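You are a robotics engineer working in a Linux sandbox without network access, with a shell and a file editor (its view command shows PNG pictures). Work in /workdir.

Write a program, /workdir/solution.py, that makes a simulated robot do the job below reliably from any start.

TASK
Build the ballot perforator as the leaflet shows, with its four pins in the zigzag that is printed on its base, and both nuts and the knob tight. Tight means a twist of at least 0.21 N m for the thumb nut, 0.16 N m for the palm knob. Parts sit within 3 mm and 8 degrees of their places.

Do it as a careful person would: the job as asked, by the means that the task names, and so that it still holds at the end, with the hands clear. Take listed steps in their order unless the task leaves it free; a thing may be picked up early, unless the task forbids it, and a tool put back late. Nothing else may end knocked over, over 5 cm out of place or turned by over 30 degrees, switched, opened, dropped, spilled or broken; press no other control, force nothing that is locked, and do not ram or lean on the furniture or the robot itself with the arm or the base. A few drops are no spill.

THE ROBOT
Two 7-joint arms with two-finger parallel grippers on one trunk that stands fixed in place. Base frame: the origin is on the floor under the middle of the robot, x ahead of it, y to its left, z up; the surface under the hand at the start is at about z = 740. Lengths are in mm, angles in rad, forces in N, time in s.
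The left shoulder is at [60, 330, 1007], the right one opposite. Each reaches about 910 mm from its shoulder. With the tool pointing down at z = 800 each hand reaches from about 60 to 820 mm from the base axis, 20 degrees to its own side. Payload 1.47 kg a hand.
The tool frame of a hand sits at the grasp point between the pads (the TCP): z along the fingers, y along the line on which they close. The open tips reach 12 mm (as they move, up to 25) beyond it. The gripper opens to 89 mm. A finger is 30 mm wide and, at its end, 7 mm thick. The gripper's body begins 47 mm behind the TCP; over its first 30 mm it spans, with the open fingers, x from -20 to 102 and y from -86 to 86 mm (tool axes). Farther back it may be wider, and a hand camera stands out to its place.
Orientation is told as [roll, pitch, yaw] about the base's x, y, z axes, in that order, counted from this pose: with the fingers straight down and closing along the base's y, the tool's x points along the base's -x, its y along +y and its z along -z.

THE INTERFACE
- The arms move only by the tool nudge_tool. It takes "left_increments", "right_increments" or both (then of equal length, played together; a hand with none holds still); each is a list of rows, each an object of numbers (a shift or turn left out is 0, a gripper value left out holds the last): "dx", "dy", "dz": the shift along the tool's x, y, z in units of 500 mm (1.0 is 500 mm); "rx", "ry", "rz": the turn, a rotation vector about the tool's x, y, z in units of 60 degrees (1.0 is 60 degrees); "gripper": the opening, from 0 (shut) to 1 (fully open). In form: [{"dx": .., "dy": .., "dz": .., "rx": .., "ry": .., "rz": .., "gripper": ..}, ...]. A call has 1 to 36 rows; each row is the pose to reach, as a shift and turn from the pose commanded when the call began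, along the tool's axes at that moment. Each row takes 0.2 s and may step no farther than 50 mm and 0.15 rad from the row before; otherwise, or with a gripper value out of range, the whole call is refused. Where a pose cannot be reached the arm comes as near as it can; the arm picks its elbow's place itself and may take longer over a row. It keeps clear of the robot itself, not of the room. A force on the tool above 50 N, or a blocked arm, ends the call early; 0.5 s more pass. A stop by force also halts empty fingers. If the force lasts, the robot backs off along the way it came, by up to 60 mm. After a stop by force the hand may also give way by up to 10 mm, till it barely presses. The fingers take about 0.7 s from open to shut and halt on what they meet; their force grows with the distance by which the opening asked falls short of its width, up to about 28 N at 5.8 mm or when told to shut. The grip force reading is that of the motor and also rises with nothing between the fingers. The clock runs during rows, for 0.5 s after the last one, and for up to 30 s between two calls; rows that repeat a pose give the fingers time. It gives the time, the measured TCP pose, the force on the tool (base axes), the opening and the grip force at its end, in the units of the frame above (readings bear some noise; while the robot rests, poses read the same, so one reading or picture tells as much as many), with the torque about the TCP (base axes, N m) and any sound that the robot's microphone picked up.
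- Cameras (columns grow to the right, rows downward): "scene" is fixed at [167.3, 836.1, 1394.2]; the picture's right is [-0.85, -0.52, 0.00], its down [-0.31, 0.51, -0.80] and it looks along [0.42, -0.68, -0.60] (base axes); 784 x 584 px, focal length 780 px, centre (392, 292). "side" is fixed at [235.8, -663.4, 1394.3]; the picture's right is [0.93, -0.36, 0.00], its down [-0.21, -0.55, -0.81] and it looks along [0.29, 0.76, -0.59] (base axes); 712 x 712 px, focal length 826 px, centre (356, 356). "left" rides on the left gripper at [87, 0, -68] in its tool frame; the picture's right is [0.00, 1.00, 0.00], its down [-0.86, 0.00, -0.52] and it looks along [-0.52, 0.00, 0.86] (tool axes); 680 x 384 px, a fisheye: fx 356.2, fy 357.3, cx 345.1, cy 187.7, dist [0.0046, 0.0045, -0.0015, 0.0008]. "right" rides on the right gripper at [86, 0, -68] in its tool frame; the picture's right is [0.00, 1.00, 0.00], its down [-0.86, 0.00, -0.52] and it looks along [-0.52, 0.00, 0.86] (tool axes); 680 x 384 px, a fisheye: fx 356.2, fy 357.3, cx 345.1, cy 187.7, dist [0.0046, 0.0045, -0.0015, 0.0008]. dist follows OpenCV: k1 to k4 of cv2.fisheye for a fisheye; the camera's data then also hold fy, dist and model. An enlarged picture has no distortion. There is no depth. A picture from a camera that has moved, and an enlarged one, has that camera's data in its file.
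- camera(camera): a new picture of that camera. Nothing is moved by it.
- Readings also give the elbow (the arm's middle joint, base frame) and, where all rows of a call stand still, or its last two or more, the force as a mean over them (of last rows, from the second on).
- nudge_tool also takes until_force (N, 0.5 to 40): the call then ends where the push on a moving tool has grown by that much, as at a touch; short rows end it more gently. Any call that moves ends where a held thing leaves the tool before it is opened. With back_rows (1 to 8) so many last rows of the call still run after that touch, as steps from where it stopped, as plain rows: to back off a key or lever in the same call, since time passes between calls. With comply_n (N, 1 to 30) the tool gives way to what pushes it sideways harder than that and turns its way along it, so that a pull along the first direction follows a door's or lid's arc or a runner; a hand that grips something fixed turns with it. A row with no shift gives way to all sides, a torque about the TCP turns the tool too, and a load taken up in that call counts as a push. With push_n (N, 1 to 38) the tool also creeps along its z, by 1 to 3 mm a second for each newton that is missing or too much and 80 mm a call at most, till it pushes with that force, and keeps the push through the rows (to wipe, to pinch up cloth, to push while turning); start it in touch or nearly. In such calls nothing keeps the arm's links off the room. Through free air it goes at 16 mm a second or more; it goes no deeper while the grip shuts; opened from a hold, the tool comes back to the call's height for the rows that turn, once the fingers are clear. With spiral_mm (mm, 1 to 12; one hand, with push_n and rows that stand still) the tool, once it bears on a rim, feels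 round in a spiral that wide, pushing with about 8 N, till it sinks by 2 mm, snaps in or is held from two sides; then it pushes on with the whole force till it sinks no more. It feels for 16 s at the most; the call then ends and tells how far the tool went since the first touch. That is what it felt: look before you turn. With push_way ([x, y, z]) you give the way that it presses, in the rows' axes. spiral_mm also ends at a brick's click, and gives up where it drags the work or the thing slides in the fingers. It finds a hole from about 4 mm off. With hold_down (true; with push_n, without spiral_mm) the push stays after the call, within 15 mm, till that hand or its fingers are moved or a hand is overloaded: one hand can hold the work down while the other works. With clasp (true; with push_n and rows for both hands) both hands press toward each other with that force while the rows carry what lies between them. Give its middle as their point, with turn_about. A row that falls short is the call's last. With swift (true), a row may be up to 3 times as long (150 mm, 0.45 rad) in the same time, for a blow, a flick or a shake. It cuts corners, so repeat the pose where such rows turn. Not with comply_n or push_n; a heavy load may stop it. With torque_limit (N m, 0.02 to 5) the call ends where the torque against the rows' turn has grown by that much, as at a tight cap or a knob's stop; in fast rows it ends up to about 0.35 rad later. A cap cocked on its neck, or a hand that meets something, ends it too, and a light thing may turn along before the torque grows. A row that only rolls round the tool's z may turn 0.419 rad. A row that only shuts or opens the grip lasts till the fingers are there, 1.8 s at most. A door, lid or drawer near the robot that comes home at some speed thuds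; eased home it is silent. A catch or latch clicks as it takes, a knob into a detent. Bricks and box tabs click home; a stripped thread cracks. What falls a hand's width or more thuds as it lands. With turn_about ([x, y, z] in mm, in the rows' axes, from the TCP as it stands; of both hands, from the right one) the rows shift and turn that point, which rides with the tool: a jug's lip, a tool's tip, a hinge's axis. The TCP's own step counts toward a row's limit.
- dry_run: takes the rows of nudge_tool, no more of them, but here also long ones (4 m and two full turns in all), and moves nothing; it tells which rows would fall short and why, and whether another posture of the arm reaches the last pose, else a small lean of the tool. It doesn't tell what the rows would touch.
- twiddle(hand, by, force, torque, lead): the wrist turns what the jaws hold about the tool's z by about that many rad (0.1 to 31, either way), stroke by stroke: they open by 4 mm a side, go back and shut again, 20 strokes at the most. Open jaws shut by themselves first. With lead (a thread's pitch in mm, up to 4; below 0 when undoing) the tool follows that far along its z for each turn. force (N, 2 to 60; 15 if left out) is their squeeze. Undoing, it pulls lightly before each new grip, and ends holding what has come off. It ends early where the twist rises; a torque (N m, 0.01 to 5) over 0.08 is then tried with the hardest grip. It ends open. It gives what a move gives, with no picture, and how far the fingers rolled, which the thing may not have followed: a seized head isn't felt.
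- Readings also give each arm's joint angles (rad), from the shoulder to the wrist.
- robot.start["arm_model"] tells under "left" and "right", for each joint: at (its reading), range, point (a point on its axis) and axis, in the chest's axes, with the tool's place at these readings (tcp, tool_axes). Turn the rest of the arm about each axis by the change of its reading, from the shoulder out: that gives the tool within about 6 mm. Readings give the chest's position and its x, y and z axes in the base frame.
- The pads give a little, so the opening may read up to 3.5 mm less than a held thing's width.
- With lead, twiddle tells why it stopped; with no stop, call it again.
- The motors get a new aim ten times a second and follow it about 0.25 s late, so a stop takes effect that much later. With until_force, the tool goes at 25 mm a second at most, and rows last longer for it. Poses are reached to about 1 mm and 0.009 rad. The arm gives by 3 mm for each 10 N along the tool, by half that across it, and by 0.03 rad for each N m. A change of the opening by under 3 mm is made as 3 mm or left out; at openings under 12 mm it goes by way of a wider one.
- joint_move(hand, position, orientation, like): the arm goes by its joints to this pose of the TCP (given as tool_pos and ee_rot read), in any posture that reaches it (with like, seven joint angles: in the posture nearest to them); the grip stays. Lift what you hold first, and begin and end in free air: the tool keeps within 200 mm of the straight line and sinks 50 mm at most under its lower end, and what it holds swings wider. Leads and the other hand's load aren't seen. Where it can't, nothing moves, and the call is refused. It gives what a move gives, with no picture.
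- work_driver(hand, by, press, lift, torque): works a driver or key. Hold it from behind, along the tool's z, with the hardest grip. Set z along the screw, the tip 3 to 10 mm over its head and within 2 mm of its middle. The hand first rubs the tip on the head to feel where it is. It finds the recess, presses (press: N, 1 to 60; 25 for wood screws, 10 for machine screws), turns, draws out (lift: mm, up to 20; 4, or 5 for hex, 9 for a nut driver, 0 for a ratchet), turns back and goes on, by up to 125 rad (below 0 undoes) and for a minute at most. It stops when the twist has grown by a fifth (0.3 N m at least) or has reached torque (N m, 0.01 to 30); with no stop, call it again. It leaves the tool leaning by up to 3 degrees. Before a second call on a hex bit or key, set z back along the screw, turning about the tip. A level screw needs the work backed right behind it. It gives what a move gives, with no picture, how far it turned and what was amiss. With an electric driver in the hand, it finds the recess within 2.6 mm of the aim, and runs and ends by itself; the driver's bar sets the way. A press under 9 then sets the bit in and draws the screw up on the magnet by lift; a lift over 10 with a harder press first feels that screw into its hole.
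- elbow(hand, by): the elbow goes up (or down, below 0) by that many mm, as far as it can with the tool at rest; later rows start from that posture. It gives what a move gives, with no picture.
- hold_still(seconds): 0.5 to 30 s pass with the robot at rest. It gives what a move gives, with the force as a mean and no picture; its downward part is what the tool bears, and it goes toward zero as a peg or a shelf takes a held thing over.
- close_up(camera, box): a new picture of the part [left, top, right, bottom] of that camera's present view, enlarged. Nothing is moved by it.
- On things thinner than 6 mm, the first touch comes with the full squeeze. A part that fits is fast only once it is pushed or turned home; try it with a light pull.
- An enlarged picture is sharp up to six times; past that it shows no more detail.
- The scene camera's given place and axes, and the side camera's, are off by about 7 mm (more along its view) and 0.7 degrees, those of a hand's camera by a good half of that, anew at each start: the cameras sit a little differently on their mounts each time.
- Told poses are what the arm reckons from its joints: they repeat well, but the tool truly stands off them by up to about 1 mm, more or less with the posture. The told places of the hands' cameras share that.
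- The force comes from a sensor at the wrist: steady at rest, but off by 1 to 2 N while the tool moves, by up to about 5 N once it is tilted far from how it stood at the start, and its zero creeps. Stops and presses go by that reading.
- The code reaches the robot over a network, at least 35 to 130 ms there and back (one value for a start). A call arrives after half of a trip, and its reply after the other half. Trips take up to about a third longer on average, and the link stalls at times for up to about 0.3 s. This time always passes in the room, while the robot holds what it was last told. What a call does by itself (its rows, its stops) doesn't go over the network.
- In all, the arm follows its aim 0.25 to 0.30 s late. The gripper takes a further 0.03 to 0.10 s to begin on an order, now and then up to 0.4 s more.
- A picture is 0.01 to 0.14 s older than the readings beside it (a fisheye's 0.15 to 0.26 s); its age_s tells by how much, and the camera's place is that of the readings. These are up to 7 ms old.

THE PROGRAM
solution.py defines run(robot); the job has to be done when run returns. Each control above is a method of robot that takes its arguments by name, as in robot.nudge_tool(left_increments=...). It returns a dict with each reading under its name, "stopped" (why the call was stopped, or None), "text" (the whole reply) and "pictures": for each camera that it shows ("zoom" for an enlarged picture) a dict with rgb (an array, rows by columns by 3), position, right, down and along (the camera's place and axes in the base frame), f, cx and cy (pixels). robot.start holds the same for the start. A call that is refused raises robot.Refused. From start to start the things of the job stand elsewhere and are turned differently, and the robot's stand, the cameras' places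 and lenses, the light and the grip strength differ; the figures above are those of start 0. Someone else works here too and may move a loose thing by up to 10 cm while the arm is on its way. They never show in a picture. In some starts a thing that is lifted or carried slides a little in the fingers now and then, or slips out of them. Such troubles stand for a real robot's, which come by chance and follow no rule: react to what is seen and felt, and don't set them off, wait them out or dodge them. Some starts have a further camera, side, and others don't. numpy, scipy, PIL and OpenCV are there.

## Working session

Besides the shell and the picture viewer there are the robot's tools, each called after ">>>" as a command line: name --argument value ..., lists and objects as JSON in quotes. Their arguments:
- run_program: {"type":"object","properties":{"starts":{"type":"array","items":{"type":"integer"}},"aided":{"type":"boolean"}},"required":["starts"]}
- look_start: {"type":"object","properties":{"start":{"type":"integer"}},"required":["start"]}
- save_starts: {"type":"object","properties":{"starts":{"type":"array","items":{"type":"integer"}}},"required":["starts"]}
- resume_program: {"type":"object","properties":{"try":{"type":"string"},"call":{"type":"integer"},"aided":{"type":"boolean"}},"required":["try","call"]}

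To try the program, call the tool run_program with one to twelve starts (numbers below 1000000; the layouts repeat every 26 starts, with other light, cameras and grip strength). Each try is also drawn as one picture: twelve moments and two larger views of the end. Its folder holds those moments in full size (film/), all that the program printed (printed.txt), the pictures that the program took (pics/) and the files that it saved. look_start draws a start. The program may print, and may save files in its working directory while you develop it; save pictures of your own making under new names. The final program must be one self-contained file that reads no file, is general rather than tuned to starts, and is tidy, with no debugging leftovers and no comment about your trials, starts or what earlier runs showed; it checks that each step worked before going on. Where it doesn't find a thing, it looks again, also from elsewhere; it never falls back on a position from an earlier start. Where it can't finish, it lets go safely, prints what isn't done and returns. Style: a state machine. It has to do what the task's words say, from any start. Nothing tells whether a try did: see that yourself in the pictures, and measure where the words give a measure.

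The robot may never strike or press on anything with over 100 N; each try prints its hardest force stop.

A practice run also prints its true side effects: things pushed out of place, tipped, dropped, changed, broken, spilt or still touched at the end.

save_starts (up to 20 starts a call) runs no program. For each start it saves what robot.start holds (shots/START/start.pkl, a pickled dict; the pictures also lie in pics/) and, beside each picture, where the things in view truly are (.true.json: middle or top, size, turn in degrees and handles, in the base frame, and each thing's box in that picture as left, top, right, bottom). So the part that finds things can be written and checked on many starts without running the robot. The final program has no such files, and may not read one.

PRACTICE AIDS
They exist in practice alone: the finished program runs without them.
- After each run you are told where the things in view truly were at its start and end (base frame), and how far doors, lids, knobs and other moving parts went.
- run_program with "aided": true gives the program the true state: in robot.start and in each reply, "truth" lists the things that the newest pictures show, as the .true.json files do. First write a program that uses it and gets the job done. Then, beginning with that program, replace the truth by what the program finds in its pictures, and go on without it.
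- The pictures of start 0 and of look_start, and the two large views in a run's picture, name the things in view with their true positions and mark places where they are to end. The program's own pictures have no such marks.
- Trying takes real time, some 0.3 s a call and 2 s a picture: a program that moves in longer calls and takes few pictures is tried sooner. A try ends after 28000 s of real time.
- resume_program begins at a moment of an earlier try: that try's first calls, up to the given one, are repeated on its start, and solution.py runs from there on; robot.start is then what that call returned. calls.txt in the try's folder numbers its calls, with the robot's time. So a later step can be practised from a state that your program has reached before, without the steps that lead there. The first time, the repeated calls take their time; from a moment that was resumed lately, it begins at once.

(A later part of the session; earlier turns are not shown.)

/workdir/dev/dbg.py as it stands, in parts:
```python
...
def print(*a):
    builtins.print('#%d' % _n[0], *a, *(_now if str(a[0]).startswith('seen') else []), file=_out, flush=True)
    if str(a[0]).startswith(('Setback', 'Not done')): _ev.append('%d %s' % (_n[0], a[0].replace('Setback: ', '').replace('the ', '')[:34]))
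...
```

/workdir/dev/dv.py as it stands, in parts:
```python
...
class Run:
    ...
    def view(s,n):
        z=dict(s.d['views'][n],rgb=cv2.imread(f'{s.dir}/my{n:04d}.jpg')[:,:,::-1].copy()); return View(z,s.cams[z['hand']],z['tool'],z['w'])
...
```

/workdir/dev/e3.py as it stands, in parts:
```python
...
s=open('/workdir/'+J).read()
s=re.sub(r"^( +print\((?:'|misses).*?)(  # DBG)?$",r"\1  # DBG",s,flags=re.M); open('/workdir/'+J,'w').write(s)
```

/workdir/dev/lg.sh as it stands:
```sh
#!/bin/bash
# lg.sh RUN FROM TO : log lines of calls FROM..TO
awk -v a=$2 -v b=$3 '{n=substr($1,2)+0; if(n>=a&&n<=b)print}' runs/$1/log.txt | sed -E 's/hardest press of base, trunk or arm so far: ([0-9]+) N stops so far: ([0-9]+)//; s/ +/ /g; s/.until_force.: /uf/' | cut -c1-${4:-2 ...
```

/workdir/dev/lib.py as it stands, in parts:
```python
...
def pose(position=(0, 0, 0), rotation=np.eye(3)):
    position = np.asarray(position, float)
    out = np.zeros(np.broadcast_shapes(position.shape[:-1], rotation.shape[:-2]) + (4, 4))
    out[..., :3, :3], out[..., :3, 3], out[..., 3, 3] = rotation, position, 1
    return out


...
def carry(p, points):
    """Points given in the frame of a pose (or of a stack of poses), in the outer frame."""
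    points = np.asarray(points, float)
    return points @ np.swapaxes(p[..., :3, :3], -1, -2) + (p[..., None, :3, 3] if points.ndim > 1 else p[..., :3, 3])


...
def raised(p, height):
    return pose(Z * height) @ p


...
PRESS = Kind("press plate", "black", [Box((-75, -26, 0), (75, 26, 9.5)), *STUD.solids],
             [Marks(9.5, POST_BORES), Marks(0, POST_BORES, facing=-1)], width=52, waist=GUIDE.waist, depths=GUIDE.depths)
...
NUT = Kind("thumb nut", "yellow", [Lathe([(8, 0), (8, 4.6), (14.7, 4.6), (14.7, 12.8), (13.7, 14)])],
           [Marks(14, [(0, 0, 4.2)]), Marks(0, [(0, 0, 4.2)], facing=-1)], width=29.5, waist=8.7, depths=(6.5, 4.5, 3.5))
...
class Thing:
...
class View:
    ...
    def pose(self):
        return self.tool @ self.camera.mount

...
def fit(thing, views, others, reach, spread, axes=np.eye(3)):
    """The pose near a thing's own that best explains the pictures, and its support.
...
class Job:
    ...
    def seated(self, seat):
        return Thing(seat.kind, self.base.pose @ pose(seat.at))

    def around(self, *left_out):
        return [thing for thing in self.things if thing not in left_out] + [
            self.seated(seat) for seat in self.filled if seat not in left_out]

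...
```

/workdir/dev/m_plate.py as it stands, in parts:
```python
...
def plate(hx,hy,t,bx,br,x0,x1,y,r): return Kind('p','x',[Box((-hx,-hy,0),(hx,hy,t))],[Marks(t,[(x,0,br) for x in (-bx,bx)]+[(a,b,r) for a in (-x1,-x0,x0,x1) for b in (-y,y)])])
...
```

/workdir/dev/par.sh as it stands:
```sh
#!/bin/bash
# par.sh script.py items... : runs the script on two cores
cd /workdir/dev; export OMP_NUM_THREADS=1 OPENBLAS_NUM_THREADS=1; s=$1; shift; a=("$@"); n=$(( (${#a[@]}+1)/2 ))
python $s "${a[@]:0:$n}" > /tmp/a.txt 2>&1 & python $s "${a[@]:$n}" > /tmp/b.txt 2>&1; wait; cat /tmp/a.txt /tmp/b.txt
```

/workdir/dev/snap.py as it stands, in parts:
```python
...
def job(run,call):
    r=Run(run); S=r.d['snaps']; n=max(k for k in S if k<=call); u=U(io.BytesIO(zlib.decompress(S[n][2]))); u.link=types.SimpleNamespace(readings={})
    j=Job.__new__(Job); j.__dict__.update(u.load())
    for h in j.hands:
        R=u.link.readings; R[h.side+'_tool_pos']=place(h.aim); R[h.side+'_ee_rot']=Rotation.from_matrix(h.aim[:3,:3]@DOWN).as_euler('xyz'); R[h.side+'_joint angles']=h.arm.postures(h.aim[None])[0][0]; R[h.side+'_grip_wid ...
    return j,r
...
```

>>> run_program --starts '[20021,21005,21009,21012,21014,21016,21019,21021]' --aided true

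```text
start 20021: the program ran to its end; ended at 1866 s after 966 calls; force stops 0; side effects: none; picture: runs/036_start20021/film.png
truly, at the start (base frame, mm): perforator base middle [513.0, 117.0, 792.0], turned 131.0 degrees; die plate middle [418.0, 411.0, 744.0], turned 0.0 degrees; guide plate middle [662.0, 325.0, 754.0], turned 68.0 degrees; pin plate middle [373.0, -50.0, 744.0], turned -13.0 degrees; press plate middle [728.0, -115.0, 750.0], turned -79.0 degrees; marking pin middle [786.0, 374.0, 745.0], turned -161.0 degrees; marking pin middle [565.0, 262.0, 745.0], turned 0.0 degrees; marking pin middle [783.0, 228.0, 745.0], turned -91.0 degrees; marking pin middle [869.0, -110.0, 745.0], turned -110.0 degrees; buffer sleeve middle [657.0, 89.0, 750.0], turned 127.0 degrees; buffer sleeve middle [728.0, 511.0, 750.0], turned 112.0 degrees; thumb nut middle [776.0, -39.0, 747.0], turned -170.0 degrees; thumb nut middle [668.0, -286.0, 747.0], turned -152.0 degrees; palm knob middle [607.0, -209.0, 756.0], turned 132.0 degrees; plate rest middle [595.0, -95.0, 746.0], turned -90.0 degrees; plate rest middle [595.0, 375.0, 746.0], turned -90.0 degrees
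truly, at the end (base frame, mm): perforator base middle [513.0, 116.0, 792.0], turned 131.0 degrees; die plate middle [513.0, 116.0, 764.0], turned -49.0 degrees; guide plate middle [514.0, 117.0, 773.0], turned -49.0 degrees; pin plate middle [513.0, 116.0, 802.0], turned -50.0 degrees; press plate middle [513.0, 116.0, 828.0], turned -50.0 degrees; marking pin middle [496.0, 115.0, 795.0], turned 176.0 degrees; marking pin middle [531.0, 117.0, 795.0], turned -58.0 degrees; marking pin middle [503.0, 150.0, 795.0], turned 109.0 degrees; marking pin middle [524.0, 82.0, 795.0], turned 65.0 degrees; buffer sleeve middle [553.0, 69.0, 788.0], turned 137.0 degrees; buffer sleeve middle [474.0, 163.0, 788.0], turned -177.0 degrees; thumb nut middle [473.0, 164.0, 834.0], turned -95.0 degrees; thumb nut middle [554.0, 69.0, 835.0], turned -12.0 degrees; palm knob middle [513.0, 116.0, 844.0], turned -13.0 degrees
filled 13 real 2736 cpu 237 events 3

start 21005: the program ran to its end; ended at 2007 s after 766 calls; force stops 0; side effects: none; picture: runs/036_start21005/film.png
truly, at the start (base frame, mm): perforator base middle [630.0, 194.0, 792.0], turned -83.0 degrees; die plate middle [371.0, 339.0, 744.0], turned 161.0 degrees; guide plate middle [633.0, 500.0, 752.0], turned 99.0 degrees; pin plate middle [439.0, -11.0, 744.0], turned 35.0 degrees; press plate middle [651.0, -9.0, 760.0], turned 58.0 degrees; marking pin middle [768.0, 349.0, 745.0], turned 92.0 degrees; marking pin middle [598.0, 59.0, 745.0], turned -116.0 degrees; marking pin middle [506.0, 291.0, 745.0], turned 150.0 degrees; marking pin middle [773.0, -90.0, 745.0], turned -105.0 degrees; buffer sleeve middle [732.0, 509.0, 750.0], turned -172.0 degrees; buffer sleeve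 middle [781.0, 257.0, 750.0], turned -171.0 degrees; thumb nut middle [758.0, 3.0, 747.0], turned 79.0 degrees; thumb nut middle [491.0, 162.0, 747.0], turned -85.0 degrees; palm knob middle [663.0, -237.0, 756.0], turned -128.0 degrees; plate rest middle [570.0, -23.0, 746.0], turned -105.0 degrees; plate rest middle [593.0, 404.0, 746.0], turned -92.0 degrees
truly, at the end (base frame, mm): perforator base middle [630.0, 194.0, 792.0], turned -83.0 degrees; die plate middle [705.0, 214.0, 744.0], turned -83.0 degrees; guide plate middle [633.0, 500.0, 752.0], turned 99.0 degrees; pin plate middle [439.0, -11.0, 744.0], turned 35.0 degrees; press plate middle [651.0, -9.0, 760.0], turned 58.0 degrees; marking pin middle [768.0, 349.0, 745.0], turned 92.0 degrees; marking pin middle [598.0, 59.0, 745.0], turned -116.0 degrees; marking pin middle [506.0, 291.0, 745.0], turned 150.0 degrees; marking pin middle [773.0, -90.0, 745.0], turned -105.0 degrees; buffer sleeve middle [732.0, 509.0, 750.0], turned -172.0 degrees; buffer sleeve middle [796.0, 256.0, 750.0], turned -159.0 degrees; thumb nut middle [758.0, 3.0, 747.0], turned 79.0 degrees; thumb nut middle [491.0, 162.0, 747.0], turned -85.0 degrees; palm knob middle [663.0, -237.0, 756.0], turned -128.0 degrees
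filled 0 real 2349 cpu 752 events 2

start 21009: the program ran to its end; ended at 1922 s after 1031 calls; force stops 0; side effects: none; picture: runs/036_start21009/film.png
truly, at the start (base frame, mm): perforator base middle [513.0, 117.0, 792.0], turned 131.0 degrees; die plate middle [418.0, 411.0, 744.0], turned 0.0 degrees; guide plate middle [662.0, 325.0, 754.0], turned 68.0 degrees; pin plate middle [373.0, -50.0, 744.0], turned -13.0 degrees; press plate middle [728.0, -115.0, 750.0], turned -79.0 degrees; marking pin middle [786.0, 374.0, 745.0], turned -161.0 degrees; marking pin middle [565.0, 262.0, 745.0], turned 0.0 degrees; marking pin middle [783.0, 228.0, 745.0], turned -91.0 degrees; marking pin middle [869.0, -110.0, 745.0], turned -110.0 degrees; buffer sleeve middle [657.0, 89.0, 750.0], turned 127.0 degrees; buffer sleeve middle [728.0, 511.0, 750.0], turned 112.0 degrees; thumb nut middle [776.0, -39.0, 747.0], turned -170.0 degrees; thumb nut middle [668.0, -286.0, 747.0], turned -152.0 degrees; palm knob middle [607.0, -209.0, 756.0], turned 132.0 degrees; plate rest middle [595.0, -95.0, 746.0], turned -90.0 degrees; plate rest middle [595.0, 375.0, 746.0], turned -90.0 degrees
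truly, at the end (base frame, mm): perforator base middle [513.0, 116.0, 792.0], turned 130.0 degrees; die plate middle [513.0, 117.0, 764.0], turned -50.0 degrees; guide plate middle [514.0, 116.0, 773.0], turned 130.0 degrees; pin plate middle [513.0, 117.0, 802.0], turned 131.0 degrees; press plate middle [514.0, 117.0, 830.0], turned -50.0 degrees; marking pin middle [495.0, 116.0, 795.0], turned 178.0 degrees; marking pin middle [502.0, 150.0, 795.0], turned -58.0 degrees; marking pin middle [524.0, 82.0, 795.0], turned -40.0 degrees; marking pin middle [531.0, 117.0, 795.0], turned 26.0 degrees; buffer sleeve middle [554.0, 70.0, 788.0], turned 105.0 degrees; buffer sleeve middle [473.0, 164.0, 788.0], turned 57.0 degrees; thumb nut middle [473.0, 164.0, 840.0], turned 11.0 degrees; thumb nut middle [554.0, 69.0, 833.0], turned 117.0 degrees; palm knob middle [607.0, -209.0, 756.0], turned 132.0 degrees
filled 11 real 3311 cpu 161 events 12

start 21012: the program ran to its end; ended at 1251 s after 669 calls; force stops 0; side effects: none; picture: runs/036_start21012/film.png
truly, at the start (base frame, mm): perforator base middle [436.0, 173.0, 792.0], turned 178.0 degrees; die plate middle [593.0, 524.0, 754.0], turned -120.0 degrees; guide plate middle [811.0, 547.0, 745.0], turned 150.0 degrees; pin plate middle [494.0, -104.0, 744.0], turned 92.0 degrees; press plate middle [670.0, 61.0, 760.0], turned -45.0 degrees; marking pin middle [665.0, 380.0, 745.0], turned 139.0 degrees; marking pin middle [400.0, 342.0, 745.0], turned 143.0 degrees; marking pin middle [562.0, 341.0, 745.0], turned 179.0 degrees; marking pin middle [602.0, 345.0, 745.0], turned -171.0 degrees; buffer sleeve middle [743.0, 362.0, 750.0], turned -114.0 degrees; buffer sleeve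 middle [725.0, 427.0, 750.0], turned 98.0 degrees; thumb nut middle [777.0, 19.0, 747.0], turned -161.0 degrees; thumb nut middle [743.0, -166.0, 747.0], turned -94.0 degrees; palm knob middle [802.0, -45.0, 756.0], turned -97.0 degrees; plate rest middle [625.0, 3.0, 746.0], turned -62.0 degrees
truly, at the end (base frame, mm): perforator base middle [436.0, 173.0, 792.0], turned 179.0 degrees; die plate middle [436.0, 173.0, 764.0], turned 179.0 degrees; guide plate middle [436.0, 173.0, 773.0], turned -2.0 degrees; pin plate middle [436.0, 173.0, 802.0], turned 179.0 degrees; press plate middle [436.0, 173.0, 828.0], turned -2.0 degrees; marking pin middle [404.0, 188.0, 795.0], turned -28.0 degrees; marking pin middle [448.0, 187.0, 795.0], turned -10.0 degrees; marking pin middle [469.0, 159.0, 795.0], turned 180.0 degrees; marking pin middle [425.0, 160.0, 795.0], turned 178.0 degrees; buffer sleeve middle [374.0, 175.0, 788.0], turned 153.0 degrees; buffer sleeve middle [498.0, 171.0, 788.0], turned 110.0 degrees; thumb nut middle [498.0, 171.0, 834.0], turned -163.0 degrees; thumb nut middle [374.0, 174.0, 835.0], turned 121.0 degrees; palm knob middle [436.0, 173.0, 844.0], turned 100.0 degrees
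filled 13 real 2047 cpu 94 events 1

start 21014: the program ran to its end; ended at 2238 s after 1133 calls; force stops 0; side effects: none; picture: runs/036_start21014/film.png
truly, at the start (base frame, mm): perforator base middle [419.0, 132.0, 792.0], turned -15.0 degrees; die plate middle [476.0, 472.0, 751.0], turned -45.0 degrees; guide plate middle [668.0, 327.0, 754.0], turned -121.0 degrees; pin plate middle [422.0, -151.0, 744.0], turned -31.0 degrees; press plate middle [617.0, -87.0, 759.0], turned 100.0 degrees; marking pin middle [622.0, 83.0, 745.0], turned 172.0 degrees; marking pin middle [682.0, -227.0, 745.0], turned 116.0 degrees; marking pin middle [794.0, 470.0, 745.0], turned -123.0 degrees; marking pin middle [666.0, 140.0, 745.0], turned 7.0 degrees; buffer sleeve middle [569.0, 123.0, 750.0], turned 179.0 degrees; buffer sleeve middle [459.0, 241.0, 750.0], turned -3.0 degrees; thumb nut middle [830.0, -224.0, 747.0], turned -94.0 degrees; thumb nut middle [582.0, 212.0, 747.0], turned -58.0 degrees; palm knob middle [706.0, -42.0, 756.0], turned 23.0 degrees; plate rest middle [560.0, -92.0, 746.0], turned -117.0 degrees; plate rest middle [595.0, 375.0, 746.0], turned -90.0 degrees
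truly, at the end (base frame, mm): perforator base middle [419.0, 132.0, 792.0], turned -15.0 degrees; die plate middle [419.0, 132.0, 764.0], turned 165.0 degrees; guide plate middle [419.0, 132.0, 773.0], turned -15.0 degrees; pin plate middle [419.0, 132.0, 802.0], turned -15.0 degrees; press plate middle [420.0, 131.0, 828.0], turned 165.0 degrees; marking pin middle [405.0, 121.0, 795.0], turned 155.0 degrees; marking pin middle [391.0, 154.0, 795.0], turned 173.0 degrees; marking pin middle [433.0, 143.0, 795.0], turned -1.0 degrees; marking pin middle [447.0, 110.0, 795.0], turned 156.0 degrees; buffer sleeve middle [479.0, 115.0, 788.0], turned 134.0 degrees; buffer sleeve middle [359.0, 148.0, 788.0], turned -3.0 degrees; thumb nut middle [359.0, 148.0, 834.0], turned -147.0 degrees; thumb nut middle [479.0, 116.0, 836.0], turned 39.0 degrees; palm knob middle [419.0, 131.0, 844.0], turned 20.0 degrees
filled 13 real 3143 cpu 287 events 7

start 21016: the program ran to its end; ended at 2792 s after 1410 calls; force stops 0; side effects: none; picture: runs/036_start21016/film.png
truly, at the start (base frame, mm): perforator base middle [595.0, 140.0, 792.0], turned -90.0 degrees; die plate middle [529.0, 457.0, 750.0], turned 120.0 degrees; guide plate middle [680.0, 378.0, 755.0], turned -90.0 degrees; pin plate middle [386.0, 115.0, 744.0], turned 74.0 degrees; press plate middle [583.0, -207.0, 756.0], turned -172.0 degrees; marking pin middle [498.0, 112.0, 745.0], turned -176.0 degrees; marking pin middle [742.0, 278.0, 745.0], turned -99.0 degrees; marking pin middle [601.0, 299.0, 745.0], turned -167.0 degrees; marking pin middle [751.0, -169.0, 745.0], turned -159.0 degrees; buffer sleeve middle [674.0, 236.0, 750.0], turned 163.0 degrees; buffer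 sleeve middle [561.0, 8.0, 750.0], turned -112.0 degrees; thumb nut middle [832.0, -244.0, 747.0], turned -99.0 degrees; thumb nut middle [761.0, 14.0, 747.0], turned 178.0 degrees; palm knob middle [678.0, -285.0, 756.0], turned 10.0 degrees; plate rest middle [623.0, -106.0, 746.0], turned -82.0 degrees; pin block middle [730.0, 140.0, 755.0], turned -90.0 degrees
truly, at the end (base frame, mm): perforator base middle [595.0, 140.0, 792.0], turned -90.0 degrees; die plate middle [595.0, 139.0, 764.0], turned 90.0 degrees; guide plate middle [595.0, 139.0, 773.0], turned -90.0 degrees; pin plate middle [596.0, 140.0, 802.0], turned 90.0 degrees; press plate middle [595.0, 140.0, 828.0], turned -90.0 degrees; marking pin middle [609.0, 173.0, 795.0], turned 53.0 degrees; marking pin middle [609.0, 129.0, 795.0], turned 158.0 degrees; marking pin middle [581.0, 107.0, 795.0], turned 133.0 degrees; marking pin middle [582.0, 151.0, 795.0], turned -110.0 degrees; buffer sleeve middle [596.0, 202.0, 788.0], turned 163.0 degrees; buffer sleeve middle [595.0, 79.0, 788.0], turned -94.0 degrees; thumb nut middle [595.0, 78.0, 835.0], turned -96.0 degrees; thumb nut middle [595.0, 202.0, 834.0], turned -92.0 degrees; palm knob middle [595.0, 141.0, 844.0], turned 133.0 degrees
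filled 13 real 4211 cpu 493 events 8

start 21019: the program ran to its end; ended at 1722 s after 911 calls; force stops 0; side effects: none; picture: runs/036_start21019/film.png
truly, at the start (base frame, mm): perforator base middle [495.0, 205.0, 792.0], turned -85.0 degrees; die plate middle [610.0, 568.0, 756.0], turned 46.0 degrees; guide plate middle [535.0, 408.0, 752.0], turned -14.0 degrees; pin plate middle [725.0, -214.0, 744.0], turned -16.0 degrees; press plate middle [461.0, 6.0, 750.0], turned -12.0 degrees; marking pin middle [653.0, 96.0, 745.0], turned 66.0 degrees; marking pin middle [603.0, 250.0, 745.0], turned -2.0 degrees; marking pin middle [591.0, 131.0, 745.0], turned 27.0 degrees; marking pin middle [755.0, 465.0, 745.0], turned 121.0 degrees; buffer sleeve middle [668.0, 212.0, 750.0], turned 62.0 degrees; buffer sleeve middle [749.0, 406.0, 750.0], turned 15.0 degrees; thumb nut middle [703.0, -13.0, 747.0], turned 59.0 degrees; thumb nut middle [811.0, -58.0, 747.0], turned -29.0 degrees; palm knob middle [779.0, 46.0, 756.0], turned -68.0 degrees; plate rest middle [588.0, -28.0, 746.0], turned -93.0 degrees; pin block middle [730.0, 240.0, 755.0], turned -90.0 degrees
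truly, at the end (base frame, mm): perforator base middle [495.0, 205.0, 792.0], turned -85.0 degrees; die plate middle [495.0, 204.0, 764.0], turned -85.0 degrees; guide plate middle [496.0, 205.0, 773.0], turned -85.0 degrees; pin plate middle [495.0, 205.0, 802.0], turned 95.0 degrees; press plate middle [496.0, 204.0, 828.0], turned -85.0 degrees; marking pin middle [485.0, 171.0, 795.0], turned 151.0 degrees; marking pin middle [510.0, 195.0, 795.0], turned -53.0 degrees; marking pin middle [506.0, 239.0, 795.0], turned -40.0 degrees; marking pin middle [481.0, 214.0, 795.0], turned 130.0 degrees; buffer sleeve middle [502.0, 142.0, 788.0], turned 75.0 degrees; buffer sleeve middle [490.0, 266.0, 788.0], turned -70.0 degrees; thumb nut middle [501.0, 143.0, 835.0], turned 14.0 degrees; thumb nut middle [490.0, 266.0, 834.0], turned -65.0 degrees; palm knob middle [496.0, 204.0, 844.0], turned 139.0 degrees
filled 13 real 2546 cpu 179 events 3

start 21021: the program ran to its end; ended at 2278 s after 1222 calls; force stops 0; side effects: none; picture: runs/036_start21021/film.png
truly, at the start (base frame, mm): perforator base middle [486.0, 187.0, 792.0], turned 43.0 degrees; die plate middle [474.0, 384.0, 750.0], turned -65.0 degrees; guide plate middle [659.0, 484.0, 755.0], turned 101.0 degrees; pin plate middle [430.0, -157.0, 744.0], turned -88.0 degrees; press plate middle [669.0, -163.0, 760.0], turned 88.0 degrees; marking pin middle [636.0, 174.0, 745.0], turned -147.0 degrees; marking pin middle [446.0, 23.0, 745.0], turned -26.0 degrees; marking pin middle [781.0, 82.0, 745.0], turned 20.0 degrees; marking pin middle [681.0, 73.0, 745.0], turned 14.0 degrees; buffer sleeve middle [657.0, 301.0, 750.0], turned -35.0 degrees; buffer sleeve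 middle [740.0, 427.0, 750.0], turned -124.0 degrees; thumb nut middle [567.0, 5.0, 747.0], turned -172.0 degrees; thumb nut middle [724.0, 8.0, 747.0], turned -59.0 degrees; palm knob middle [757.0, -89.0, 756.0], turned 52.0 degrees; plate rest middle [614.0, -115.0, 746.0], turned -98.0 degrees; plate rest middle [590.0, 419.0, 746.0], turned -87.0 degrees
truly, at the end (base frame, mm): perforator base middle [486.0, 187.0, 792.0], turned 43.0 degrees; die plate middle [486.0, 187.0, 764.0], turned -137.0 degrees; guide plate middle [486.0, 187.0, 773.0], turned 43.0 degrees; pin plate middle [486.0, 187.0, 802.0], turned -137.0 degrees; press plate middle [487.0, 187.0, 828.0], turned 43.0 degrees; marking pin middle [519.0, 199.0, 795.0], turned -156.0 degrees; marking pin middle [488.0, 169.0, 795.0], turned -138.0 degrees; marking pin middle [484.0, 204.0, 795.0], turned -32.0 degrees; marking pin middle [453.0, 175.0, 795.0], turned -34.0 degrees; buffer sleeve middle [532.0, 229.0, 788.0], turned -38.0 degrees; buffer sleeve middle [441.0, 145.0, 788.0], turned 13.0 degrees; thumb nut middle [531.0, 229.0, 835.0], turned 154.0 degrees; thumb nut middle [441.0, 145.0, 834.0], turned -119.0 degrees; palm knob middle [487.0, 187.0, 844.0], turned -85.0 degrees
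filled 13 real 3317 cpu 313 events 6
```

```bash
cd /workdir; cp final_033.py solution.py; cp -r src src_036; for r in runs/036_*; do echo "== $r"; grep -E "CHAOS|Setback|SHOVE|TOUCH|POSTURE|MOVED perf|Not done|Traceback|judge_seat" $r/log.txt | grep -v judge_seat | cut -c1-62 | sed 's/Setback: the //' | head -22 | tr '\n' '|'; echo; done
```

```text
== runs/036_start20021
#58 die plate is not where it was.|#125 CHAOS die plate [21.65  1.88]|#128 die plate has slipped.|#159 POSTURE [-0.54 -0.44  0.69  2.26 -1.29 -0.23  1.67] [ 0.0|#218 POSTURE [-0.13  0.04  0.47  2.01 -0.02  1.09  1.75] [ 0.1|#804 CHAOS palm knob [15.39 -7.97]|#807 palm knob has slipped.|#835 POSTURE [ 1.14 -0.03 -0.67  2.19 -0.51  0.54  0.85] [-0.3|#851 POSTURE [-0.36 -0.01  0.85  2.18 -0.48  0.53  0.85] [ 0.1|#869 POSTURE [ 1.14 -0.09 -0.09  2.27 -0.01  0.96  1.05] [-0.1|#871 POSTURE [ 1.33 -0.07 -0.25  2.24 -0.02  0.97 -0.3 ] [-0.1|
== runs/036_start21005
#71 POSTURE [ 0.45 -0.02 -0.25  2.05 -0.45  0.64  2.04] [ 0.37|#78 CHAOS die plate [11.04 14.03]|#81 die plate has slipped.|#114 POSTURE [ 0.54 -0.05  0.16  2.15  1.04 -0.16 -0.53] [ 0.1|#115 POSTURE [-0.09 -0.03  0.56  2.19 -0.44  0.53  0.8 ] [ 0.4|#162 SHOVE die plate [701.29 191.88 754.64] 5.300982396455499 |#182 POSTURE [-0.57 -0.31  0.27  2.37 -1.15 -0.2   1.02] [-0.0|#221 SHOVE die plate [704.61 213.85 743.64] 3.6077341151128146|#241 POSTURE [ 0.23 -0.53 -0.02  2.54  1.39 -0.21 -1.3 ] [-0.0|#280 SHOVE die plate [701.64 234.76 743.59] 3.462353518480625 |#301 POSTURE [ 0.63 -0.35 -0.39  2.36  1.13 -0.22 -1.08] [-0.0|#311 POSTURE [-0.12 -0.09 -0.08  1.94 -0.14  1.04 -0.11] [ 0.1|#339 SHOVE die plate [704.58 213.31 743.77] 3.6078894682728886|#398 SHOVE die plate [701.85 234.92 743.89] 3.4620925040889268|#425 POSTURE [ 0.84 -0.1  -0.11  2.21  1.01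 -0.16 -0.48] [ 0.0|#459 SHOVE die plate [704.63 214.35 743.44] 3.520156970177673 |#518 SHOVE die plate [707.4  193.47 744.04] 4.610066521897199 |#559 POSTURE [-0.48 -0.03  1.09  2.18 -0.52  0.58  1.  ] [ 0.2|#576 SHOVE die plate [704.91 214.01 744.05] 3.5202865953107922|#602 POSTURE [-0.69  0.    1.14  2.15 -0.46  0.54  0.8 ] [ 0.1|#634 SHOVE die plate [707.55 193.01 743.81] 4.876420739568444 |#654 POSTURE [-0.64 -0.34  0.32  2.4  -1.11 -0.21  0.96] [ 0.0|
== runs/036_start21009
#74 CHAOS die plate [21.65  1.88]|#77 die plate has slipped.|#93 POSTURE [-0.3   0.    0.14  2.09 -1.37  0.13  1.97] [ 0.17|#110 POSTURE [ 0.46 -0.04  0.24  2.15  1.04 -0.15 -0.53] [ 0.1|#111 POSTURE [-0.28 -0.02  0.74  2.18 -0.45  0.53  0.8 ] [ 0.6|#136 POSTURE [-0.11  0.05  0.46  1.95 -0.03  1.14  1.75] [ 0.2|#383 POSTURE [ 0.97  0.09 -0.12  2.03 -0.65  1.22  1.75] [-0.1|#398 POSTURE [ 0.31 -0.09 -0.18  2.19 -0.69  1.46  0.89] [ 0.1|#462 thumb nut has slipped.|#484 POSTURE [ 0.51 -0.36 -0.25  2.42  1.18 -0.2  -1.08] [-0.0|#489 POSTURE [ 0.46 -0.04  0.23  2.15  1.04 -0.15 -0.53] [ 0.1|#490 POSTURE [-0.28 -0.02  0.74  2.18 -0.45  0.53  0.8 ] [ 0.5|#720 thumb nut binds above its seat.|#728 POSTURE [ 0.89 -0.04 -0.43  2.13 -0.21  1.11  1.95] [-0.2|#775 thumb nut binds above its seat.|#783 POSTURE [ 0.9  -0.04 -0.45  2.13 -0.21  1.1   1.95] [-0.3|#815 thumb nut binds above its seat.|#823 POSTURE [ 0.9  -0.04 -0.44  2.13 -0.21  1.1   1.95] [-0.3|#851 thumb nut binds above its seat.|#859 POSTURE [ 0.91 -0.04 -0.45  2.13 -0.21  1.1   1.95] [-0.3|#899 thumb nut binds above its seat.|#907 POSTURE [ 0.92 -0.04 -0.46  2.13 -0.21  1.1   1.95] [-0.3|
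== runs/036_start21012
#177 CHAOS pin plate [-2.29 -0.08]|#180 pin plate has slipped.|#318 POSTURE [-0.08  0.07 -0.01  1.68  0.01  1.37 -1.27] [-0.1|#447 POSTURE [ 0.28  0.03  0.07  2.14 -0.    0.97  2.5 ] [ 0.2|
== runs/036_start21014
#41 POSTURE [ 0.66 -0.06  0.28  2.26 -0.25  0.44  0.45] [ 0.12|#74 CHAOS die plate [-1.64 -0.71]|#77 die plate has slipped.|#107 POSTURE [ 1.7  -0.04 -0.97  2.21 -0.04  0.95  0.5 ] [-0.3|#190 pin plate has slipped.|#193 POSTURE [-0.02 -0.06  0.08  2.09  0.28  0.97 -0.39] [ 0.2|#249 pin plate has slipped.|#264 POSTURE [ 0.36 -0.39 -0.08  2.43  1.26 -0.21 -1.12] [-0.0|#270 POSTURE [ 0.98 -0.04 -0.49  2.18 -0.5   0.56  0.85] [-0.3|#312 POSTURE [ 1.63 -0.04 -0.89  2.21 -0.04  0.95  0.5 ] [-0.2|#320 CHAOS pin plate [-2.96 -0.67]|#323 pin plate has slipped.|#398 POSTURE [ 0.03 -0.11  0.06  1.98 -0.04  1.28 -1.34] [ 0.1|#567 POSTURE [ 0.83  0.06 -0.37  2.11  0.02  0.98  2.55] [-0.1|#573 CHAOS thumb nut [-35.94   3.04]|#576 thumb nut has slipped.|#601 POSTURE [ 0.34 -0.39 -0.07  2.43  1.27 -0.2  -1.12] [-0.0|#607 POSTURE [ 0.98 -0.04 -0.49  2.18 -0.5   0.56  0.85] [-0.3|#717 thumb nut has slipped.|#732 POSTURE [-0.66 -0.48  0.34  2.51 -1.07 -0.21  0.95] [ 0.0|#737 POSTURE [-0.27 -0.6   0.46  2.37 -1.32 -0.26  1.73] [ 0.0|#950 CHAOS palm knob [16.17  3.99]|
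== runs/036_start21016
#201 marking pin has slipped.|#215 POSTURE [-0.7  -0.15  0.09  2.28 -1.04 -0.16  0.6 ] [-0.0|#216 POSTURE [-0.35 -0.1  -0.02  2.29  0.42  0.47 -0.7 ] [ 0.1|#224 POSTURE [ 0.59 -0.38 -0.33  2.45  1.13 -0.2  -1.03] [-0.0|#230 POSTURE [ 0.77 -0.03 -0.3   2.2  -0.5   0.53  0.85] [-0.1|#409 POSTURE [ 0.93  0.98  0.16  1.46  0.93 -1.06 -0.65] [-0.2|#416 TOUCH joints [0.737, 1.34, 0.504, 1.26, 0.62, -1.264, -0.|#417 TOUCH joints [0.737, 1.34, 0.504, 1.258, 0.62, -1.264, -0|#418 TOUCH joints [0.735, 1.337, 0.504, 1.269, 0.614, -1.257, |#419 TOUCH joints [0.688, 1.183, 0.562, 1.379, 0.667, -1.251, |#464 CHAOS press plate [7.74 5.13]|#467 press plate has slipped.|#493 POSTURE [ 0.48 -0.06 -0.15  2.25 -0.4   0.46  0.65] [-0.1|#528 SHOVE press plate [680.42 125.54 750.68] 3.18693614503609|#589 SHOVE press plate [678.64 153.75 750.77] 2.84964303953357|#611 POSTURE [ 0.58 -0.33 -0.35  2.38  1.16 -0.21 -1.1 ] [-0.0|#616 POSTURE [ 1.   -0.02 -0.37  2.13  1.05 -0.15 -0.59] [ 0.1|#617 POSTURE [ 0.68  0.02 -0.26  2.15 -0.43  0.51  0.75] [ 0.3|#650 SHOVE press plate [677.63 182.3  750.65] 2.10842744308814|#729 POSTURE [ 1.01  0.07 -0.34  1.98  0.03  1.1   2.05] [-0.1|#816 POSTURE [ 0.22  0.31  0.01  1.78 -0.    1.05  2.5 ] [ 0.3|#817 thumb nut has slipped.|
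== runs/036_start21019
#99 CHAOS guide plate [-0.45 -0.02]|#102 guide plate has slipped.|#110 POSTURE [-0.63 -0.    0.86  2.21  0.22  0.93 -1.65] [ 0.4|#114 POSTURE [ 0.35  0.03 -0.02  2.17 -0.21  0.98  1.85] [-0.4|#359 POSTURE [ 0.29 -0.02 -0.1   2.2   0.3   0.35 -0.48] [ 0.2|#365 POSTURE [ 0.67 -0.03 -0.34  2.22 -0.22  0.98  1.85] [-0.3|#378 POSTURE [ 0.7  -0.03 -0.38  2.23 -0.22  0.98  1.85] [-0.3|#438 CHAOS thumb nut [-17.81   2.36]|#441 thumb nut has slipped.|#449 POSTURE [ 0.43  0.02 -0.09  2.06  0.2   1.04 -1.5 ] [ 0.3|#451 POSTURE [ 0.23  0.08  0.24  1.98 -0.2   1.14  1.95] [ 0.1|#491 POSTURE [ 0.32  0.08 -0.07  2.06  0.01  1.    0.25] [-0.1|#495 POSTURE [ 0.83  0.04 -0.61  2.12  0.03  0.99  1.6 ] [-0.2|#591 POSTURE [ 0.83  0.04 -0.1   2.13  0.01  0.97 -0.85] [-0.1|#676 POSTURE [ 0.64  0.09 -0.24  2.1   0.03  0.95 -2.5 ] [-0.1|#694 POSTURE [ 0.11 -0.05  0.04  2.27  0.    0.93 -1.95] [ 0.2|#750 CHAOS palm knob [-26.27  -1.07]|#753 palm knob has slipped.|#760 POSTURE [ 0.03  0.01  0.31  2.03 -0.17  1.19  2.15] [ 0.3|#833 POSTURE [-0.22 -0.06  0.39  2.16  0.03  1.04  1.55] [ 0.2|
== runs/036_start21021
#159 CHAOS buffer sleeve [-65.08  -2.79]|#162 buffer sleeve has slipped.|#169 POSTURE [ 0.87 -0.04 -0.34  2.27 -0.21  0.98  2.05] [-0.2|#171 POSTURE [-0.2  -0.1   0.04  2.25 -1.37  0.09  2.  ] [ 0.1|#175 POSTURE [-0.41 -0.08  0.03  2.27  0.42  0.48 -0.7 ] [ 0.1|#183 POSTURE [ 0.53 -0.37 -0.27  2.43  1.17 -0.2  -1.07] [-0.0|#188 POSTURE [ 0.49 -0.05  0.2   2.16  1.04 -0.15 -0.53] [ 0.0|#189 POSTURE [-0.19 -0.03  0.65  2.19 -0.44  0.52  0.8 ] [ 0.4|#386 POSTURE [-0.23  0.06  0.11  2.15  0.96  1.51 -2.52] [ 0.1|#458 POSTURE [-0.52  0.05  0.44  2.25  1.    1.46 -2.16] [ 0.2|#492 CHAOS press plate [ -3.09 -22.66]|#495 press plate has slipped.|#518 POSTURE [ 0.46 -0.37 -0.2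   2.43  1.2  -0.2  -1.09] [-0.0|#524 POSTURE [-0.19 -0.03  0.65  2.19 -0.44  0.52  0.8 ] [ 0.4|#556 SHOVE press plate [544.88 129.82 749.91] 2.22639257164429|#665 press plate does not go in.|#675 press plate does not go in.|#696 POSTURE [ 0.49 -0.44 -0.23  2.49  1.18 -0.21 -1.08] [-0.0|#701 POSTURE [ 0.84 -0.1  -0.11  2.22  1.01 -0.16 -0.47] [-0.0|#702 POSTURE [ 0.57 -0.08 -0.09  2.25 -0.5   0.53  0.85] [-0.1|#724 POSTURE [ 0.85 -0.02 -0.25  2.21 -0.01  0.95  0.25] [-0.1|#764 thumb nut has slipped.|
```

```bash
cd /workdir; bash dev/lg.sh 036_start21009 520 830 150 | grep -E "seen|twist|TIGHT|entered|Fitted|Setback|probed" | cut -c1-150; bash dev/lg.sh 036_start21016 402 421 260 | grep -v "^#[0-9]* [a-z_]*$"
```

```text
#538 probed thumb nut 16.0 [0. 0.] [0. 0. 0.]
#539 entered 9.230092873220201
#540 twist 0.03 angle 4.7 height 8.5
#544 seen 0.80 [0.09 0.32 8.58] late 828/0 nut 841/0
#547 twist 0.03 angle 4.2 height 7.6
#551 seen 0.79 [-0.17 0.3 7.6 ] late 828/0 nut 841/0
#554 twist 0.01 angle 4.2 height 7.4
#558 seen 0.81 [-0.32 0.34 6.76] late 828/0 nut 840/0
#561 twist 0.03 angle 4.2 height 6.1
#565 seen 0.81 [-0.44 0.22 6.01] late 828/0 nut 839/0
#568 twist 0.02 angle 4.2 height 5.9
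#572 seen 0.78 [-0.43 0.14 5.2 ] late 828/0 nut 838/0
#575 twist 0.02 angle 4.2 height 4.4
#579 seen 0.77 [-0.38 0.32 4.52] late 828/0 nut 837/0
#582 twist 0.02 angle 4.2 height 3.2
#586 seen 0.78 [-0.28 0.12 3.34] late 828/0 nut 836/0
#589 twist 0.03 angle 4.2 height 2.1
#593 seen 0.77 [-0.3 0.18 2.41] late 828/0 nut 836/0
#596 twist 0.03 angle 4.2 height 2.3
#600 seen 0.74 [-0.1 0.34 2.08] late 829/1 nut 835/0
#603 twist 0.03 angle 4.2 height 1.2
#607 seen 0.77 [-0.45 0.23 0.97] late 830/3 nut 834/0
#610 twist 0.03 angle 4.2 height 1.3
#614 seen 0.78 [-0.26 0.25 0.02] late 831/6 nut 833/0
#617 twist 0.03 angle 4.2 height -0.3
#619 Fitted: thumb nut.
#654 probed thumb nut 16.0 [0. 0.] [0. 0. 0.]
#655 entered 7.449142697399225
#656 twist -0.08 angle 4.7 height 4.9
#678 twists 0.10 0.10 0.15 0.14 0.14 0.15 0.14 0.12 0.12 0.11 0.11 0.10 0.09 0.10 0.10 0.10 0.10 0.09 0.11 0.11 0.10
#682 seen 0.79 [0.17 0.62 6.09] late 830/5 nut 841/0 nut 833/0
#685 twist -0.07 angle 4.7 height 5.7
#717 TIGHT 0.16 0.14 0.13 0.15 0.12 0.15 0.14 0.14 0.21 0.29 0.23 0.23 0.14 0.12 0.12 0.12 0.14 0.15 0.12 0.14 0.18 0.16 0.13 0.11 0.04 0.16 0.28 0.30
#720 Setback: the thumb nut binds above its seat.
#736 seen 0.76 [0.41 0.71 6.73] late 830/5 nut 841/0 nut 833/1
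#739 twist -0.08 angle 4.2 height 6.0
#772 TIGHT 0.17 0.13 0.12 0.16 0.12 0.13 0.14 0.14 0.16 0.31 0.21 0.21 0.18 0.10 0.10 0.10 0.11 0.13 0.10 0.00 0.11 0.10 0.12 0.12 0.14 0.23 0.26 0.23
#775 Setback: the thumb nut binds above its seat.
#791 seen 0.75 [0.13 0.49 6.97] late 830/5 nut 841/0 nut 833/1
#794 twist -0.10 angle 4.2 height 6.8
#812 TIGHT 0.19 0.24 0.15 0.13 0.13 0.15 0.12 0.14 0.18 0.26 0.21 0.24 0.19 0.15 0.11 0.14 0.05 height 6.5
#815 Setback: the thumb nut binds above its seat.
#402 r nudge 8 {uf6} p 493.4 140.3 769.1 F 0.4 -0.2 0.2 w 24.0 0.1
#403 r nudge 4 {uf4} p 493.5 140.0 765.6 F -0.1 0.1 -0.2 w 24.0 0.0
#404 r nudge 1 p 493.6 140.1 765.6 F 0.2 0.1 -0.1 w 12.0 28.1
#405 r nudge 3 p 493.7 140.3 800.7 F 0.1 0.0 -0.1 w 12.0 27.8
#406 fit marking pin q 0.58 [ 0.16 -0.17 -0.21] [0.03 0.55 0.25]
#407 r nudge 4 p 492.9 140.2 920.0 F 0.5 -0.3 -0.9 w 12.0 28.0
#408 r joint p 553.3 311.5 936.2 F 0.1 -0.1 0.0 q 0.848 0.81 0.127 1.374 0.438 0.079 -0.737 w 12.0 28.1
#409 r joint p 594.8 167.9 949.1 F -0.1 0.4 0.0 q 0.667 1.084 0.604 1.405 0.737 -1.229 -0.881 w 12.0 27.5
#409 POSTURE [ 0.93 0.98 0.16 1.46 0.93 -1.06 -0.65] [-0.27 0.11 0.45 -0.05 -0.19 -0.17 -0.23]
#410 r nudge 2 p 594.6 168.7 889.4 F 0.2 0.5 0.2 w 12.0 28.0
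#411 fit pin plate q 0.75 [-0.56 -0.12 -0.12] [-0. 0. 0.27]
#412 r nudge 1 p 593.5 167.8 874.1 F -0.3 -0.1 0.2 w 12.0 28.4
#413 fit marking pin q 0.69 [ 0.14 -0.15 -0.07] [ 0.03 -0.26 0.21]
#414 r nudge 8 {uf6} p 593.5 167.9 859.5 F -0.2 0.2 0.0 w 12.0 28.3
#415 r nudge 7 p 593.4 167.9 854.4 F -0.2 0.6 0.0 w 12.0 27.8
#415 probed marking pin 32.5 [0. 0.] [0. 0. 0.]
#416 r nudge 4 {uf5} p 593.7 168.0 840.9 F 0.0 0.2 0.1 w 12.0 28.1 the right forearm leant on something, up to 13 N
#416 TOUCH joints [0.737, 1.34, 0.504, 1.26, 0.62, -1.264, -0.73]
#417 r nudge 3 {uf4} p 593.8 168.2 841.1 F -3.3 0.3 1.0 w 12.0 27.9 the right forearm leant on something, up to 23 N
#417 TOUCH joints [0.737, 1.34, 0.504, 1.258, 0.62, -1.264, -0.73]
#418 r nudge 1 p 593.1 169.3 839.9 F 0.0 0.1 0.2 w 20.7 0.0 the right forearm leant on something, up to 9 N
#418 TOUCH joints [0.735, 1.337, 0.504, 1.269, 0.614, -1.257, -0.728]
#419 r nudge 2 p 594.0 168.1 901.8 F -0.3 0.2 0.0 w 20.7 0.0 the right forearm leant on something, up to 9 N
#419 TOUCH joints [0.688, 1.183, 0.562, 1.379, 0.667, -1.251, -0.803]
#420 fit marking pin q 0.70 [ 0.37 -0.24 0.26] [ 0.3 0.17 -0. ]
#420 fit marking pin q 0.75 [ 0.55 -1.01 -13.06] [ 0.84 0.39 -0.01]
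#420 VERIFY marking pin 0.75 [ 0.68 -1.24 2.93]
#421 r nudge 2 p 593.8 167.6 941.6 F -0.1 0.2 -0.2 w 20.7 0.2
```

```bash
cd /workdir; cd dev; cat > t_gap.py <<'E'
from snap import *
import re
rows=[]
for d in [d for p in sys.argv[1:] for d in sorted(glob.glob(f'/workdir/runs/{p}_*'))]:
    name=os.path.basename(d); A=[];B=[];Q=[]; r=None
    for l in open(d+'/log.txt'):
        if 'Fitted: thumb' in l: break
        m=re.match(r'#(\d+) seen ([\d.]+) \[(.*)\] late (\d+)/(\d+) +nut (\d+)/',l)
        if not m or float(m[2])<.6 or int(m[5])>0: continue
        n=int(m[1]); j,r=job(name,n); V=[r.view(k) for k in sorted(k for k in r.d['views'] if k<=n)[-2:]]
        h=float(m[3].split()[2]); t=int(m[6])-835
        seat=next(s for s in j.filled if s.kind is PRESS); plate=j.seated(seat); nut=Thing(NUT,raised(j.seated(j.seat).pose,h))
        w,q=fit(plate,V,[*j.around(seat),nut],6,(1.5,1.5,2,0.3,0.3,0.5),plate.pose[:3,:3])
        dz=(carry(w,(j.seat.at[0],0,9.5))-carry(plate.pose,(j.seat.at[0],0,9.5)))[2]
        A.append(h-t); B.append(h-dz-t); Q.append(q)
    if A: rows.append((np.mean(A),np.mean(B))); print(name[9:],len(A),'abs %.1f+-%.1f rel %.1f+-%.1f q %.2f'%(np.mean(A),np.std(A),np.mean(B),np.std(B),min(Q)),'z %.1f'%(j.base.pose[2,3]-740),j.hand.side[0],end=' | ')
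print('\n',np.mean(rows,0),np.std(rows,0))
E
timeout 570 bash par.sh t_gap.py 028 030 032 036; python dv.py 036_start21009 591 593 612 614
```

```text
18 8 abs -0.2+-0.4 rel -0.1+-0.3 q 0.79 z 0.3 r | 28 7 abs -0.6+-0.4 rel -0.0+-0.3 q 0.82 z 0.7 l | 29 8 abs -0.1+-0.3 rel 0.0+-0.3 q 0.80 z 0.9 r | 32 7 abs -0.6+-0.3 rel -0.2+-0.3 q 0.74 z -0.1 l | 36 7 abs -0.3+-0.3 rel 0.1+-0.4 q 0.82 z 0.6 l | 37 7 abs -0.8+-0.2 rel -0.1+-0.3 q 0.81 z -0.2 r | 43 8 abs -0.2+-0.3 rel 0.0+-0.3 q 0.80 z 0.1 l | 51 7 abs -0.7+-0.3 rel -0.2+-0.4 q 0.71 z -0.2 l | 2011 7 abs -0.7+-0.3 rel 0.0+-0.5 q 0.75 z 0.7 r | 5050 7 abs -0.6+-0.3 rel -0.5+-0.4 q 0.74 z 0.6 l | 6065 7 abs -0.8+-0.3 rel -0.0+-0.2 q 0.81 z -0.1 r | 9009 8 abs -0.6+-0.3 rel -0.0+-0.3 q 0.82 z 0.4 r | 9010 8 abs -0.2+-0.3 rel -0.1+-0.3 q 0.83 z -0.1 r | 9015 7 abs -0.9+-0.2 rel 0.1+-0.2 q 0.79 z 0.1 r | 9016 8 abs -0.5+-0.4 rel -0.2+-0.3 q 0.71 z 0.7 l | 9019 8 abs -0.5+-0.4 rel 0.0+-0.4 q 0.77 z 0.2 l | 
 [-0.51 -0.08] [0.24 0.14]
10012 7 abs -0.6+-0.3 rel 0.1+-0.2 q 0.81 z 0.4 l | 11011 7 abs -0.7+-0.2 rel -0.2+-0.6 q 0.69 z 2.2 r | 11012 8 abs 0.2+-0.3 rel -0.0+-0.2 q 0.84 z -0.2 r | 11013 7 abs -0.5+-0.3 rel -0.1+-0.2 q 0.78 z 1.5 r | 11019 8 abs 0.3+-0.2 rel 0.1+-0.4 q 0.76 z 0.7 r | 11020 7 abs -0.6+-0.3 rel -0.2+-0.3 q 0.80 z 0.2 r | 11022 8 abs -0.3+-0.3 rel 0.0+-0.3 q 0.81 z 0.2 l | 11023 7 abs -0.6+-0.3 rel -0.4+-0.3 q 0.71 z 0.5 l | 20021 8 abs -0.3+-0.4 rel 0.2+-0.3 q 0.76 z 1.2 r | 21009 8 abs 2.1+-0.4 rel 0.8+-0.6 q 0.75 z -1.2 r | 21012 7 abs -0.5+-0.3 rel 0.1+-0.3 q 0.81 z 0.4 r | 21014 7 abs -0.9+-0.4 rel -0.1+-0.3 q 0.79 z 0.8 r | 21016 7 abs -0.4+-0.3 rel -0.1+-0.3 q 0.80 z 0.4 r | 21019 7 abs 0.1+-0.2 rel 0.3+-0.2 q 0.79 z -0.0 l | 21021 7 abs -0.3+-0.3 rel -0.0+-0.4 q 0.74 z -0.2 l | 
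 [-0.19  0.04] [0.68 0.26]
```

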